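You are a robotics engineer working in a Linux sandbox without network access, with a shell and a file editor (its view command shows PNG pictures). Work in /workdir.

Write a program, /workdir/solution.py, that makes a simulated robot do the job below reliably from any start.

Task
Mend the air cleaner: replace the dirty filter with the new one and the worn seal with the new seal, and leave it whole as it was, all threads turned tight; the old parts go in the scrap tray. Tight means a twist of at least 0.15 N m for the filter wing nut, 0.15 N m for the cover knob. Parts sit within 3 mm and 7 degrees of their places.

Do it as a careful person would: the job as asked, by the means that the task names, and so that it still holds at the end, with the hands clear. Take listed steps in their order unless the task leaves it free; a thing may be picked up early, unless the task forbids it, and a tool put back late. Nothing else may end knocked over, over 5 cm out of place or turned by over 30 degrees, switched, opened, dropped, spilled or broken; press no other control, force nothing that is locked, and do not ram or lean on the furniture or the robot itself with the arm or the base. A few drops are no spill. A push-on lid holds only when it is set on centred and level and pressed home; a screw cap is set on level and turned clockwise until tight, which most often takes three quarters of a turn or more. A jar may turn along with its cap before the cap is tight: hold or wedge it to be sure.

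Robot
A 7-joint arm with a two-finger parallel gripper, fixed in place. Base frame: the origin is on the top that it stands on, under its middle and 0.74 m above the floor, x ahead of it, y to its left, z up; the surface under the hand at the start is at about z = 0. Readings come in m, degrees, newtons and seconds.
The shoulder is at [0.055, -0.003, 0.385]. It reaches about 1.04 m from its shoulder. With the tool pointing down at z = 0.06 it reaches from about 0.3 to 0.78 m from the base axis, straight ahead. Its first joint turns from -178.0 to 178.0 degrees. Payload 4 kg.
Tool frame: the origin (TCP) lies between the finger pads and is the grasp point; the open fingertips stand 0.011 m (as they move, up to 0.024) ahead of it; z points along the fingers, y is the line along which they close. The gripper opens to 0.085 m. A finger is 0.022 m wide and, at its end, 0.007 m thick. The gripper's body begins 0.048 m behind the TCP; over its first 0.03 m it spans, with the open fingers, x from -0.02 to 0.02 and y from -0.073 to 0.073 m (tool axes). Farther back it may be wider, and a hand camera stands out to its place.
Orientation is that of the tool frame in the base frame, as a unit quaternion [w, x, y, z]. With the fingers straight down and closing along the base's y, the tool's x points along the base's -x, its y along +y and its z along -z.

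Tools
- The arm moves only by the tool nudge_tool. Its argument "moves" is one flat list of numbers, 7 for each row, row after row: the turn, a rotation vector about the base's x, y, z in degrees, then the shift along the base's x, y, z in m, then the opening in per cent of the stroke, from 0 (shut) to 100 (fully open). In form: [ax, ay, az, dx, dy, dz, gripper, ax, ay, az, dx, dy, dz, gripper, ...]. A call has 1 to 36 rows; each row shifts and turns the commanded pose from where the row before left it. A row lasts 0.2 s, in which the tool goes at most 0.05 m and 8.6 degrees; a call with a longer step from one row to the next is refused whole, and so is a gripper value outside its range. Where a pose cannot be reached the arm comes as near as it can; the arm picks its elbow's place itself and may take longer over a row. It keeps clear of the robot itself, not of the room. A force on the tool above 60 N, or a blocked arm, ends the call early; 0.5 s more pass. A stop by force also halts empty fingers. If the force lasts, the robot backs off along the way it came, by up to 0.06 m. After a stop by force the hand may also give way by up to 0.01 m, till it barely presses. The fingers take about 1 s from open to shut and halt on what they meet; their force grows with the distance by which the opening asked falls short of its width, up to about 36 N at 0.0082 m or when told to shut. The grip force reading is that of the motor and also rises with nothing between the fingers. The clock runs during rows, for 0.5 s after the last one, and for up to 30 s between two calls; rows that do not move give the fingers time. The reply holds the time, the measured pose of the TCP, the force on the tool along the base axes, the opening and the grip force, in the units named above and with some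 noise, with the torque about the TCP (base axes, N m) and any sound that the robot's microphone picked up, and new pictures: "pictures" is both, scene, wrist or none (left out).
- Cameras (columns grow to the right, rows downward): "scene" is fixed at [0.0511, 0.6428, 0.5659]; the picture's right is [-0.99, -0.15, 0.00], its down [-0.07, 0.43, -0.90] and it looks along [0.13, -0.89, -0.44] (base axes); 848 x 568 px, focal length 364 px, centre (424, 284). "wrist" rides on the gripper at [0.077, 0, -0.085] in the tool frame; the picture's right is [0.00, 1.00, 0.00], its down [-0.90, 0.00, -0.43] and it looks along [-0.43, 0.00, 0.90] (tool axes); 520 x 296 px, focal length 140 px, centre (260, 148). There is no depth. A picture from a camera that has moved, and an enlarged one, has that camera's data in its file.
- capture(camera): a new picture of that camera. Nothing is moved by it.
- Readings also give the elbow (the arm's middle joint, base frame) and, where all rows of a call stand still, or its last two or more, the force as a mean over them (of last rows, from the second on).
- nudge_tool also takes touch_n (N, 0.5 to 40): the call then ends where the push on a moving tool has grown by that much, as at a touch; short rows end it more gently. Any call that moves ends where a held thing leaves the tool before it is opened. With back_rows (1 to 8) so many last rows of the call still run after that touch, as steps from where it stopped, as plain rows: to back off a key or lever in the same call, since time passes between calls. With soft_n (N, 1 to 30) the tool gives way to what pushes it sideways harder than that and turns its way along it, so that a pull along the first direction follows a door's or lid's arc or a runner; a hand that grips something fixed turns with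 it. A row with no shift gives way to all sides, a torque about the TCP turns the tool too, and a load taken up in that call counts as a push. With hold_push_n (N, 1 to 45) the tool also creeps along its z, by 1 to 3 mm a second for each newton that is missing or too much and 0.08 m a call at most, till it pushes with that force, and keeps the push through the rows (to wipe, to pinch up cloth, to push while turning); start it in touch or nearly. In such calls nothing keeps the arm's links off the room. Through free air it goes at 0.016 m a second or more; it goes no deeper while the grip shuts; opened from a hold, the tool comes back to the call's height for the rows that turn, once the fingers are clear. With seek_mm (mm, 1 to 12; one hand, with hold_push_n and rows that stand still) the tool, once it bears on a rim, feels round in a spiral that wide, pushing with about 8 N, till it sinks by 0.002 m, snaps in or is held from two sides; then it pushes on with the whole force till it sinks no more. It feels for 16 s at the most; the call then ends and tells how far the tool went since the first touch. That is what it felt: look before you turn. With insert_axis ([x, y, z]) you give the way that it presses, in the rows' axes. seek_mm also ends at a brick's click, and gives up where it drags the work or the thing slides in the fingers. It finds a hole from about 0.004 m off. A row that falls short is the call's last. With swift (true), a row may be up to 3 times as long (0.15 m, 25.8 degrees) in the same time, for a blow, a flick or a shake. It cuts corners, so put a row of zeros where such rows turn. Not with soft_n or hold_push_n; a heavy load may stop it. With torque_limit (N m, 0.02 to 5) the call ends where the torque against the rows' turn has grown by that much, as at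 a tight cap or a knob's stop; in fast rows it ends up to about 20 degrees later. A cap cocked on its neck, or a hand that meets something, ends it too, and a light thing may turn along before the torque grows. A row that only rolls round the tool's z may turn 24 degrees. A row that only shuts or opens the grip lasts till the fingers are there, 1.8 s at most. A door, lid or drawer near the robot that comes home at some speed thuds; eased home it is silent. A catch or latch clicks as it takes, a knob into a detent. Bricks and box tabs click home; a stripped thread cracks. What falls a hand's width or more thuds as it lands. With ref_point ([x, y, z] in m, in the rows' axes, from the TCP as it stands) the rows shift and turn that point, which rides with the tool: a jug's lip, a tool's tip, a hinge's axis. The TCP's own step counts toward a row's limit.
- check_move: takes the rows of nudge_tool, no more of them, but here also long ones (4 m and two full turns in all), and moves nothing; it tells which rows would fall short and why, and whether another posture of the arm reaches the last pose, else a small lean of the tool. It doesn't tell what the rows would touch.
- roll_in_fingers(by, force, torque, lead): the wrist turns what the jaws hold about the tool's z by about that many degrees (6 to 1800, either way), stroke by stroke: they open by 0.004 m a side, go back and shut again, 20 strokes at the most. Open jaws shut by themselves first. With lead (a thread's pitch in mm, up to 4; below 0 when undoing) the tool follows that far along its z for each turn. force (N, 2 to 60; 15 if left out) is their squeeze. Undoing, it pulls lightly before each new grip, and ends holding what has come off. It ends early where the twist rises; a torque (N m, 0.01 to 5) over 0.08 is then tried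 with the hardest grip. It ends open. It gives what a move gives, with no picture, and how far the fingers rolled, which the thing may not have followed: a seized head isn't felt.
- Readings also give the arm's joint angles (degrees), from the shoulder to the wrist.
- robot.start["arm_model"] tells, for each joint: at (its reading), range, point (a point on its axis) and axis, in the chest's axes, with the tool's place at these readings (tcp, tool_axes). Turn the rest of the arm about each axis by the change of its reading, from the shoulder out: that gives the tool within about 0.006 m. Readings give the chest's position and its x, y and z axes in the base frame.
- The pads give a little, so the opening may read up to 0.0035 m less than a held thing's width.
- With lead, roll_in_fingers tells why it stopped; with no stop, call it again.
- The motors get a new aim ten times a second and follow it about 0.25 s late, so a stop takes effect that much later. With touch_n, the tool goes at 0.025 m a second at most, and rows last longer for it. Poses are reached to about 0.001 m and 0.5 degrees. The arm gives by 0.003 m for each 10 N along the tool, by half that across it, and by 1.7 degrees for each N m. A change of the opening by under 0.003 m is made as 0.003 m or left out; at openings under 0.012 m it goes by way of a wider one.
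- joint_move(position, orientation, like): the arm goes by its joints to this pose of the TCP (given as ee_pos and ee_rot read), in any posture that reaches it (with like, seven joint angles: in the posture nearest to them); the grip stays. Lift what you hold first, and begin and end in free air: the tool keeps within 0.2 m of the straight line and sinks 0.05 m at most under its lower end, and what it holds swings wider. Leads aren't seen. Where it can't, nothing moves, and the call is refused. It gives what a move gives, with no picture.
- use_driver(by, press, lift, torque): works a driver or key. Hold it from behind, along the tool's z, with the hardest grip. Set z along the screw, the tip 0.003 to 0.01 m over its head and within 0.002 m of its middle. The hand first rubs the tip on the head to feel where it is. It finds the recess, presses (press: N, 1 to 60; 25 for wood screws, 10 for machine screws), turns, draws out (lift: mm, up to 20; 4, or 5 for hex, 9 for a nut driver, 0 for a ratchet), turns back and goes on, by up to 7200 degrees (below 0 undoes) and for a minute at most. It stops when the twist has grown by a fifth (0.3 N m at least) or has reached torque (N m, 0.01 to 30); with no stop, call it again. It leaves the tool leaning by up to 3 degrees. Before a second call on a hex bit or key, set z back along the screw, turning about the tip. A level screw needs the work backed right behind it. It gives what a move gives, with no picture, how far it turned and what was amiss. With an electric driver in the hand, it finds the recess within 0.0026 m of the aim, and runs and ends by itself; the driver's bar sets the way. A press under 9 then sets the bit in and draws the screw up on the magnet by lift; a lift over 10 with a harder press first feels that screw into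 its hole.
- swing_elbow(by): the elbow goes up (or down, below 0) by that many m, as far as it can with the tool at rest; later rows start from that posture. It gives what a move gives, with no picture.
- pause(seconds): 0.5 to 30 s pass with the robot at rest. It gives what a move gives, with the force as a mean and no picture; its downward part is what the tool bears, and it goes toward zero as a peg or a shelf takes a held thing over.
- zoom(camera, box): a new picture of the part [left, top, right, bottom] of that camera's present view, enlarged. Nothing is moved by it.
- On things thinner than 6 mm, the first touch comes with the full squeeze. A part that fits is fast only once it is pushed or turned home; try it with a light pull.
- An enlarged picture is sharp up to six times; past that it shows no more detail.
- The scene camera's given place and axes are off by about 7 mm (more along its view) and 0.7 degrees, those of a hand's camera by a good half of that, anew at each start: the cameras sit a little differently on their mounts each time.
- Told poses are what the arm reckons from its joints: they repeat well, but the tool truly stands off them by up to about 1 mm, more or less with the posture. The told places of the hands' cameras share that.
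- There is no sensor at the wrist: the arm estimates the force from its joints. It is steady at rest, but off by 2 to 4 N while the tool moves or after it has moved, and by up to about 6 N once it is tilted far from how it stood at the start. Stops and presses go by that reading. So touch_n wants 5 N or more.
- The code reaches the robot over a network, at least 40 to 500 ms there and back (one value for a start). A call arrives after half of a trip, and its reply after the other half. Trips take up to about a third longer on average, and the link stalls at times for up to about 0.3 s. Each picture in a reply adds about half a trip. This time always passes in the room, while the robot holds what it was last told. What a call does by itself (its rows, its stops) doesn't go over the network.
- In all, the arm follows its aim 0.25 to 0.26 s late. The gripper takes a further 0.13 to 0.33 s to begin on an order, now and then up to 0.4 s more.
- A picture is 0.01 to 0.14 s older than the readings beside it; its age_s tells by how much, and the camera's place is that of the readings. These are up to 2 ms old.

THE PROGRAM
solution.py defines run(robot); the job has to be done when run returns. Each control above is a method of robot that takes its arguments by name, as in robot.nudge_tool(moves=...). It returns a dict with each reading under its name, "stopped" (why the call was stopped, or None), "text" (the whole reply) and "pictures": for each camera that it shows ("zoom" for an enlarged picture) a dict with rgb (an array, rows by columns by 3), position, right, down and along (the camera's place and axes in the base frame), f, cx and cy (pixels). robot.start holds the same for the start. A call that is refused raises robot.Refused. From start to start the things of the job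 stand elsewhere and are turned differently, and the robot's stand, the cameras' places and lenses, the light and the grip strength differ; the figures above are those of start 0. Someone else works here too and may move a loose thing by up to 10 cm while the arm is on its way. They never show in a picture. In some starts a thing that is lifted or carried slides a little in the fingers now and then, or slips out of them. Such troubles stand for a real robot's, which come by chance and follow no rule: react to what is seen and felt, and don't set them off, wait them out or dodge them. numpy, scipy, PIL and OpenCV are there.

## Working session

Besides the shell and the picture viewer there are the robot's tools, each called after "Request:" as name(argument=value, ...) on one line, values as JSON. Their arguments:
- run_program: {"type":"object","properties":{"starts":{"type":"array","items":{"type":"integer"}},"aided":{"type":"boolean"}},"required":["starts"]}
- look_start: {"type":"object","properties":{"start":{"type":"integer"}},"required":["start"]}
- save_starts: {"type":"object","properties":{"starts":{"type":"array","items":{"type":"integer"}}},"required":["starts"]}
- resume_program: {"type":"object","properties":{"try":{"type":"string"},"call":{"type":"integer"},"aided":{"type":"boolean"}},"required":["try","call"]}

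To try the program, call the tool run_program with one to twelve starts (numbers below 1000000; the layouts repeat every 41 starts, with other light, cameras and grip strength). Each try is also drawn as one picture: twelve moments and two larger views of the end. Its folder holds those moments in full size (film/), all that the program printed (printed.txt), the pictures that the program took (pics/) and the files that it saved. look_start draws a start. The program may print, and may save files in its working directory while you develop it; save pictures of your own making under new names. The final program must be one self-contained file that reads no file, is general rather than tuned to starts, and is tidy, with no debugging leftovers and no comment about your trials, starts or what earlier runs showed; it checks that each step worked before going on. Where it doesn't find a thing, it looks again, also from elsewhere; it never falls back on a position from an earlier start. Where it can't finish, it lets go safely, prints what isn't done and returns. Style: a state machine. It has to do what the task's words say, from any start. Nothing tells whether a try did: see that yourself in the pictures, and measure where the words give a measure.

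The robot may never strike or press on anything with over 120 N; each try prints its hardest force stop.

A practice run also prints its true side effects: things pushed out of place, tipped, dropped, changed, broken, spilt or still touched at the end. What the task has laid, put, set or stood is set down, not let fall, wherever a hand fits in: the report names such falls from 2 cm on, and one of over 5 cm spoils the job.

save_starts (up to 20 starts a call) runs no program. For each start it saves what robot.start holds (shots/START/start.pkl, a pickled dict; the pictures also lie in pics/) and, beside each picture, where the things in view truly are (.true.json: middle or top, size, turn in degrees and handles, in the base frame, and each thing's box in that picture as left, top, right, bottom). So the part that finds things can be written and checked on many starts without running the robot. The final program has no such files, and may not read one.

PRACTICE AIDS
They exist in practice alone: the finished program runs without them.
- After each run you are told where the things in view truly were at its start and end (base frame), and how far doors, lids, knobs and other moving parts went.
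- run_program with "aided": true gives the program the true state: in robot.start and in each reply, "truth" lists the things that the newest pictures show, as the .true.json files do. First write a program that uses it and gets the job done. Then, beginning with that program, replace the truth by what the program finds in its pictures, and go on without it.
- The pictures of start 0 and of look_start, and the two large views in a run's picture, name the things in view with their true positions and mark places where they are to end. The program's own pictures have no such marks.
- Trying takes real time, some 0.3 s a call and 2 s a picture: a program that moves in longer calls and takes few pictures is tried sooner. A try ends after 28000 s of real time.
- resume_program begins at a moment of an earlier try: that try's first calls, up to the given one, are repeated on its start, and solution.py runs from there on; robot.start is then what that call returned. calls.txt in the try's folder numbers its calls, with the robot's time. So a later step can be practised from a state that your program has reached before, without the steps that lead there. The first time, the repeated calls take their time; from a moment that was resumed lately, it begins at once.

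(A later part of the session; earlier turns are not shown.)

View /workdir/view/a.jpg

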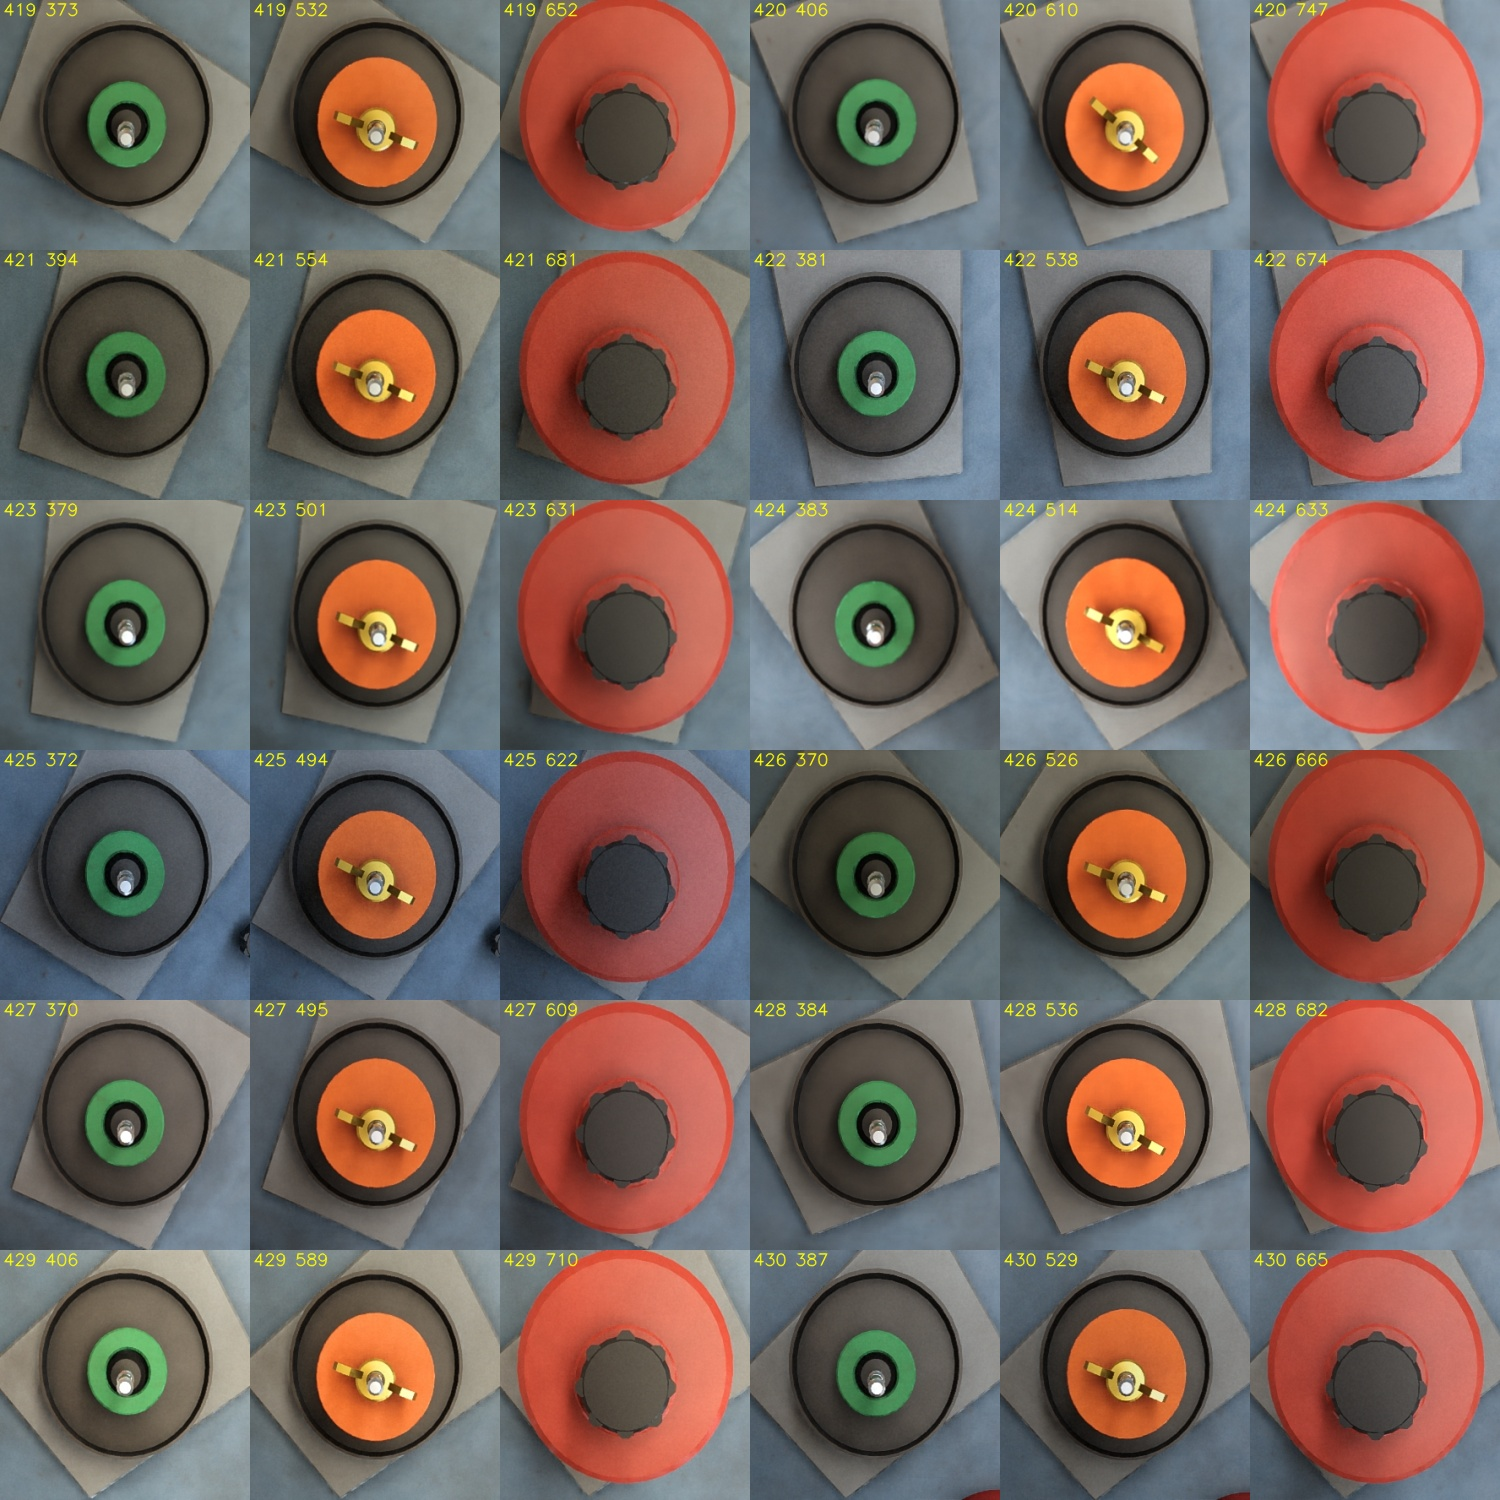

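View /workdir/runs/085_start424/film.png

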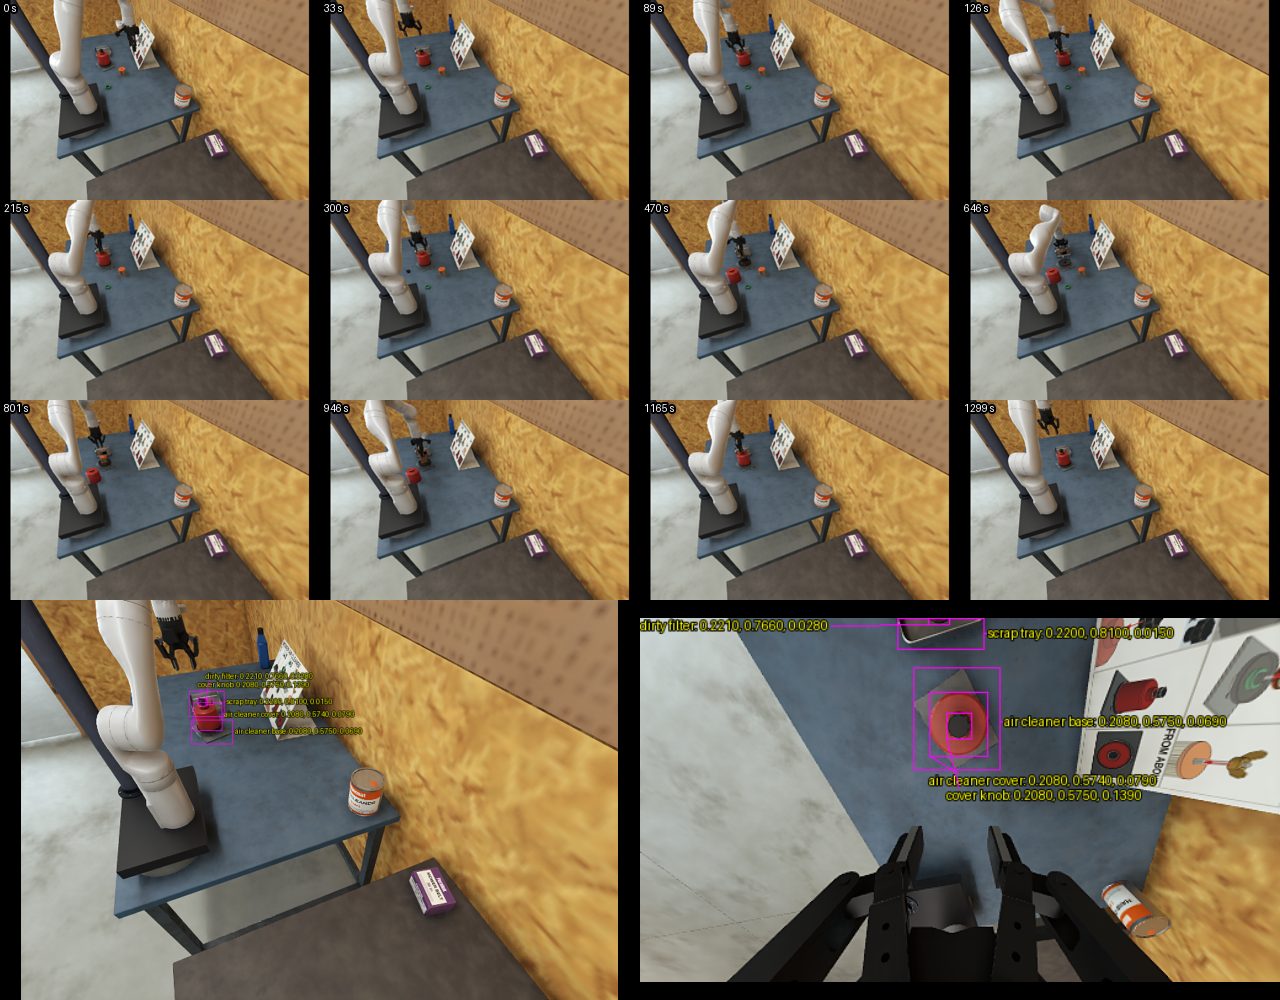

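```bash
cd /workdir && cat dev/extra3.py; python dev/extra3.py view/b.jpg runs/085_start424 runs/085_start428; ls runs/085_start428; ls runs/085_start428/pics | grep png | tr '\n' ' '; echo; ls runs/085_start422/pics | grep png | tr '\n' ' '; cat dev/wrap.py
```

```text
import sys, glob, cv2, numpy as np
out, runs = sys.argv[1], sys.argv[2:]
rows = []
for r in runs:
    fs = sorted(glob.glob(r + '/pics/*.png'), key=lambda f: int(f.split('/')[-1].split('_')[0]))[14:]
    ims = []
    for f in fs:
        im = cv2.imread(f); h, w = im.shape[:2]
        if 'zoom' in f: im = im[:, (w - h) // 2 - h // 8:(w + h) // 2 + h // 8]
        im = cv2.resize(im, (125, 100), interpolation=cv2.INTER_AREA)
        cv2.putText(im, f.split('/')[-1][:3], (2, 11), 0, .4, (0, 255, 255), 1, cv2.LINE_AA); ims.append(im)
    tag = np.zeros((100, 125, 3), np.uint8); cv2.putText(tag, r[-3:], (20, 60), 0, 1.2, (255, 255, 255), 2); ims.insert(0, tag)
    ims += [tag * 0] * (-len(ims) % 15)
    rows += [np.hstack(ims[i:i + 15]) for i in range(0, len(ims), 15)]
cv2.imwrite(out, np.vstack(rows))
calls.txt
film
film.png
pics
printed.txt
solution.py
000_scene.png 000_wrist.png 006_wrist.png 007_scene.png 009_wrist.png 011_wrist.png 015_wrist.png 019_wrist.png 024_zoom.png 028_zoom.png 031_zoom.png 035_zoom.png 039_zoom.png 044_wrist.png 046_zoom.png 049_wrist.png 051_zoom.png 057_wrist.png 065_zoom.png 145_zoom.png 153_zoom.png 159_wrist.png 164_zoom.png 178_zoom.png 184_zoom.png 189_wrist.png 195_zoom.png 266_zoom.png 273_zoom.png 279_wrist.png 284_zoom.png 298_zoom.png 305_zoom.png 310_wrist.png 313_wrist.png 319_zoom.png 336_zoom.png 343_zoom.png 350_wrist.png 354_zoom.png 359_zoom.png 365_zoom.png 371_zoom.png 381_zoom.png 384_zoom.png 391_zoom.png 396_zoom.png 402_zoom.png 429_zoom.png 440_zoom.png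 444_zoom.png 450_zoom.png 456_zoom.png 460_zoom.png 533_zoom.png 536_zoom.png 541_zoom.png 546_zoom.png 551_zoom.png 569_zoom.png 573_zoom.png 579_zoom.png 584_zoom.png 589_zoom.png 682_zoom.png 
000_scene.png 000_wrist.png 005_wrist.png 006_scene.png 008_wrist.png 012_wrist.png 015_wrist.png 019_wrist.png 024_zoom.png 027_zoom.png 030_zoom.png 035_zoom.png 039_zoom.png 044_wrist.png 046_zoom.png 049_wrist.png 050_zoom.png 057_wrist.png 063_zoom.png 142_zoom.png 150_zoom.png 156_wrist.png 161_zoom.png 176_zoom.png 182_zoom.png 188_wrist.png 194_zoom.png 263_zoom.png 269_zoom.png 274_wrist.png 281_zoom.png 296_zoom.png 302_zoom.png 306_wrist.png 311_wrist.png 318_zoom.png 335_zoom.png 341_zoom.png 346_wrist.png 351_zoom.png 356_zoom.png 362_zoom.png 367_zoom.png 378_zoom.png 381_zoom.png 386_zoom.png 391_zoom.png 397_zoom.png 412_zoom.png 416_zoom.png 421_zoom.png 426_zoom.png 430_zoom.png 536_zoom.png 538_zoom.png 544_zoom.png 549_zoom.png 554_zoom.png 572_zoom.png 575_zoom.png 581_zoom.png 586_zoom.png 591_zoom.png 674_zoom.png 

# ============================ development wrapper (not in the final program) ============================
import os, time, pickle, traceback
np.set_printoptions(precision=4, suppress=True, linewidth=220)
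_LOG = open("log.txt", "w"); _S = dict(t=0, n=0, k=0, job=None, truth={})
def _log(*a):
    print("%6.1f #%d" % (_S["t"], _S["n"]), *a, file=_LOG, flush=True)
_NAMES = {"knob": "cover knob", "cover": "air cleaner cover", "wing nut": "filter wing nut", "dirty filter": "dirty filter", "worn seal": "worn seal", "new seal": "new seal", "new filter": "new filter", "base": "air cleaner base"}
def _mm(p): return "[" + " ".join("%.1f" % (v * 1e3) for v in p) + "]"
class _Spy:
    def __init__(s, r):
        s.r = r; s.start = dict(r.start); s.Refused = r.Refused; _S["t"] = r.start.get("time", 0)
        if "wrist" not in s.start.get("pictures", {}): s.start["pictures"] = r.capture(camera="wrist")["pictures"]
    def __getattr__(s, name):
        def call(**k):
            _S["n"] += 1
            try: rep = (name == "nudge_tool" and _forced(s, k)) or getattr(s.r, name)(**k)
            except s.r.Refused as e:
                _S["n"] -= 0; _log("  REFUSED", name, e); raise
            _S["t"] = rep.get("time", _S["t"])
            for t in rep.get("truth", []): _S["truth"][t["name"]] = t
            if "ee_pos" in rep and name != "check_move" and name != "capture":
                w, *xyz = rep["ee_rot"]; P = Pose(np.array(rep["ee_pos"]), Rotation.from_quat([*xyz, w]).as_matrix())
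                opts = {a: b for a, b in k.items() if a != "moves"}
                extra = [a[:30] for a in rep if "reach" in a]
                _log("  .", name[:5], len(k.get("moves", [])) // 7, opts or "", _mm(P.p), "yaw %.1f lean %.1f" % (P.yaw, lean_of(P)),
                     "F", [round(f, 1) for f in rep["force"]], "T", rep["torque"][2], "w %.1f ff %.0f" % (rep["width"] * 1e3, rep["finger_force"]), "j3567", *[int(rep["joint angles"][k]) for k in (2, 4, 5, 6)],
                     (rep["stopped"] or "")[:110], *extra, rep.get("sound", ""), *[a + ":" + str(b)[:80] for a, b in rep.items() if "sound" in a or "heard" in a])
                if "seek_mm" in k or "left the tool" in (rep["stopped"] or ""): _log("   text", rep["text"][:900].replace("\n", " | "))
            elif name == "check_move" and "would fall short" in rep: _log("  . check", str(rep["would fall short"])[:160])
            return rep
        return call
def _shot(view, part, pose, text):
    im = view.rgb[..., ::-1].clip(0, 255).astype(np.uint8).copy()
    m = view.clear < .5; im[m] = im[m] // 2 + np.uint8([50, 0, 0])
    for u in view.project(pose.apply(outline(view, part, pose)[0])):
        cv2.circle(im, tuple(int(x) for x in np.clip((u - .5) * 16, -1e6, 1e6)), 12, (0, 255, 0), -1, cv2.LINE_AA, 4)
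    cv2.putText(im, text, (3, 14), 0, .45, (0, 255, 255), 1, cv2.LINE_AA)
    cv2.imwrite("m%04d_%d.jpg" % (_S["n"], _S["k"] % 10), im); _S["k"] += 1
_ms, _mh, _tm = measure_standing, measure_held, tray_match
def measure_standing(view, part, near, within):
    pose, sure = _ms(view, part, near, within); _dump("stand", view, part, near=near, within=within)
    txt = "%s %s d%s yaw %.0f sure %.2f" % (part.name, _mm(pose.p), _mm((pose.p - near)[:2]), pose.yaw, sure)
    t = _S["truth"].get(_NAMES[part.name])
    if t and "centre" in t: txt += " TRUE %s tilt %s" % (_mm(np.array(t["centre"]) - pose.p - UP * (part.height if part is not PAN else .137) / 2), t.get("tilt"))
    _log(" M", txt); _shot(view, part, pose, "#%d " % _S["n"] + txt); return pose, sure
def _dump(kind, view, part, **k):
    pickle.dump(dict(rgb=view.rgb.round().clip(0, 255).astype(np.uint8), clear=view.clear.astype(np.uint8), focal=view.focal, centre=view.centre, hand=(view.hand.p, view.hand.R), camera=(view.camera.p, view.camera.R), width=view.width, part=part.name,
        truth=_S["truth"].get(_NAMES[part.name]), **k), open("%s_%d_%d.pkl" % (kind, _S["n"], _S["k"] % 10), "wb"))
def measure_held(view, part, expected, fresh):
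    pose, sure = _mh(view, part, expected, fresh); _dump("held", view, part, expected=(expected.p, expected.R), fresh=fresh)
    txt = "held %s d%s pitch %.1f sure %.2f" % (part.name, _mm(pose.p - expected.p), np.degrees(np.cross(expected.R[:, 2], pose.R[:, 2])[1]), sure)
    t = _S["truth"].get(_NAMES[part.name])
    if t and "centre" in t: txt += " TRUE %s tilt %s" % (_mm(view.hand.inverse().apply(np.array(t["centre"])) - expected.apply(UP * part.height / 2)), t.get("tilt"))
    _log(" M", txt); _shot(view, part, view.hand @ pose, "#%d " % _S["n"] + txt); return pose, sure
_mf = measure_fallen
def measure_fallen(view, part, places, within, solids=()):
    global measure_standing
    keep, measure_standing = measure_standing, _ms
    try: pose, sure = _mf(view, part, places, within, solids)
    finally: measure_standing = keep
    mid = pose.apply(UP * part.height / 2)
    txt = "fallen %s mid %s tilt %.0f sure %.2f levels %s" % (part.name, _mm(mid), pose.tilt, sure, _mm([p[2] for p in places]))
    t = _S["truth"].get(_NAMES[part.name])
    if t and "centre" in t: txt += " TRUE %s tilt %s" % (_mm(np.array(t["centre"]) - mid), t.get("tilt"))
    _log(" M", txt); _shot(view, whole(part), pose, "#%d " % _S["n"] + txt)
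    pickle.dump(dict(rgb=view.rgb.astype(np.float16), focal=view.focal, centre=view.centre, hand=(view.hand.p, view.hand.R), camera=(view.camera.p, view.camera.R), width=view.width, part=part.name, places=places, truth=t), open("fallen_%d.pkl" % _S["n"], "wb"))
    return pose, sure
def tray_match(views, grid, last=None):
    pose, sc = _tm(views, grid, last); _log(" M tray", _mm(pose.p), "yaw %.0f score %.2f" % (pose.yaw, sc)); return pose, sc
def _hook(cls, name, after):
    f = getattr(cls, name)
    def g(self, *a, **k):
        r = f(self, *a, **k); after(self, r, *a, **k); return r
    setattr(cls, name, g)
def _likely(s, r, part, views, *a):
    grid, sc = r; sc = sc.copy(); out = []
    for _ in range(3):
        p, b = grid.best(sc); out.append("%s %.2f" % (_mm(p[:2]), b)); sc[grid.distance(p) < min(part.radius + 0.015, 0.04)] = -1
    t = _S["truth"].get(_NAMES[part.name], {})
    _log(" M spot", part.name, *out, "TRUE", t.get("centre"))
    if s.tray is not None: cv2.imwrite("s%04d.jpg" % _S["n"], views[0].rgb[..., ::-1].clip(0, 255).astype(np.uint8))
_hook(Bench, "likelihood", _likely)
_hook(Job, "calibrate", lambda s, r, *a: _log(" M seat", s.arm.seat.p, _mm(s.bench.stud), "gains", np.round(s.arm.gains, 3)))
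_hook(Bench, "chart_bare", lambda s, r, *a: _log(" M plate", s.plate_yaw, "TRUE", _S["truth"].get("air cleaner base", {}).get("yaw", 0) % 180))
_hook(Job, "snug", lambda s, r, *a: _log(" M twist", r, "zero %.2f wound %.0f" % (np.mean(s.idle_twists), s.wound)))
_hook(Job, "easiest", lambda s, r, o: _log(" P", _mm(r.p), "rel %.0f lean %.0f cost %.2f" % (wrap(r.yaw - bearing(r.p)), lean_of(r), min(c for c, h in o if h is r))))
def _save(job, path):
    b = job.bench; f = lambda q: (q.p, q.R)
    pickle.dump(dict(stud=b.stud, plate_yaw=b.plate_yaw, tray=f(b.tray), loose={p.name: f(q) for p, q in b.loose.items()}, stack=[p.name for p in b.stack], seat=f(job.arm.seat), gains=job.arm.gains,
        steps=[(p.name, g.name) for p, g in job.steps], n=_S["n"], opening=job.arm.opening, grip=job.grip and f(job.grip), held=job.held_width, wound=job.wound,
        last=job.last_place, places=job.places, aim=f(job.arm.aim), setbacks=job.setbacks, maps=_S.get("maps", os.path.abspath("maps.npz"))), open(path, "wb"))
def _load(robot, path):
    job = Job(_Spy(robot)); d = pickle.load(open(path, "rb")); P = {p.name: p for p, _ in STEPS}; b = job.bench
    _S["maps"] = os.path.dirname(path) + "/maps.npz" if os.path.exists(os.path.dirname(path) + "/maps.npz") else d["maps"]; m = np.load(_S["maps"])
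    b.stud, b.plate_yaw, b.tray = d["stud"], d["plate_yaw"], Pose(*d["tray"]); b.loose = {P[n]: Pose(*v) for n, v in d["loose"].items()}
    b.stack = [P[n] for n in d["stack"]]; b.bare = m["bare"]; b.room = m["room"].astype(float); job.arm.seat = Pose(*d["seat"]); job.steps = [(P[p], Goal[g]) for p, g in d["steps"]]
    job.arm.gains = np.array(GAINS or d.get("gains", (1., 1, 1))); job.places = d.get("places", []); job.arm.opening, job.grip, job.held_width, job.wound, job.last_place, job.arm.aim = d["opening"], d["grip"] and Pose(*d["grip"]), d["held"], d["wound"], d["last"], Pose(*d["aim"])
    _S["n"] = d["n"]; _S["job"] = job; return job
def _state(name):
    f = getattr(Job, name)
    def g(self):
        _log("STATE", name, self.part.name if self.steps else "", "cpu %.0f" % time.process_time()); _S["state"] = name; _S["k_state"] = 0
        if name == "choose":
            if "maps" not in _S and not os.path.exists("maps.npz"): np.savez_compressed("maps.npz", bare=self.bench.bare, room=self.bench.room.astype(np.float16))
            _save(self, "state_%d.pkl" % _S["n"])
        try: return f(self)
        except Exception as e:
            _log("SETBACK", name, type(e).__name__, str(e)[:200])
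            print("SETBACK t%.0f #%d" % (_S["t"], _S["n"]), name, self.part.name if self.steps else "", "-", str(e).replace("stopped in row", "r")[:44])
            if not isinstance(e, Setback): _log(traceback.format_exc())
            if _S["truth"] and self.steps and name != "recover":
                self.arm.robot.capture(camera="scene"); t = _S["truth"].get(_NAMES[self.part.name], {})
                _log("   truth", t.get("centre"), t.get("tilt"), t.get("foot_top_z"), "stud", self.bench.stud)
            raise
    setattr(Job, name, g)
for _s in State:
    if _s is not State.DONE: _state(_s.name.lower())
def run(robot):
    if RESUME: job = _load(robot, RESUME); Job.survey = lambda s: State.CHOOSE
    else: job = _S["job"] = Job(_Spy(robot))
    if NDROPS: random_drops(robot, *NDROPS)
    _report(job)
def _report(job):
    import io
    buf = io.StringIO()
    try:
        with contextlib.redirect_stdout(buf): job.run()
    except Exception: print(traceback.format_exc()[-600:])
    lines = buf.getvalue().splitlines(); sb = [l for l in lines if l.startswith("SETBACK")]
    print("\n".join([l[8:] for l in sb[:6]] + ([] if len(sb) <= 6 else ["... %d setbacks" % len(sb)]) + [l for l in lines if l.startswith("Not done")][:1] + lines[-1:]))
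Part.__repr__ = lambda s: s.name
NDROPS = (); GAINS = ()
DROPS = []   # (part name, goal name, state, nth moving call with a load in that state, row)
def _forced(s, k):
    job = _S["job"]
    if not DROPS or job is None or job.grip is None or not job.steps or len(k["moves"]) < 21: return None
    for d in DROPS:
        if d[:3] == (job.part.name, job.goal.name, _S["state"]):
            _S["k_state"] += 1
            if _S["k_state"] < d[3]: return None
            DROPS.remove(d); rows = np.array(k["moves"]).reshape(-1, 7); r = min(d[4], len(rows) - 2); rows = rows[:r + 4]; shut = rows[0, 6]
            rows[r:, 6] = min(100, (job.held_width + 0.015) / STROKE * 100)
            s.r.nudge_tool(moves=rows.ravel().tolist()); rep = dict(s.r.nudge_tool(moves=[0] * 6 + [shut])); _S["n"] += 1
            rep["stopped"] = "FORCED DROP: the held thing left the tool"; return rep
def random_drops(robot, count, salt=0, only=None):
    rng = np.random.default_rng(int(robot.start["pictures"]["scene"]["rgb"].sum()) + salt)
    pool = []
    for part, goal in STEPS:
        if only and part.name not in only: continue
        pool += [(part.name, goal.name, "fit", rng.integers(1, 5), rng.integers(1, 14))] if goal is Goal.STUD else [
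            (part.name, goal.name, "set_down", rng.integers(1, 4), rng.integers(1, 14)) if rng.random() < .7 else (part.name, goal.name, "lift_off", 2, rng.integers(8, 26))]
    for k in rng.permutation(len(pool))[:count]: DROPS.append(pool[k])
UNTIL = 0
_hook(Job, "next_step", lambda s, r: s.steps.clear() if len(s.steps) <= UNTIL else None)
```

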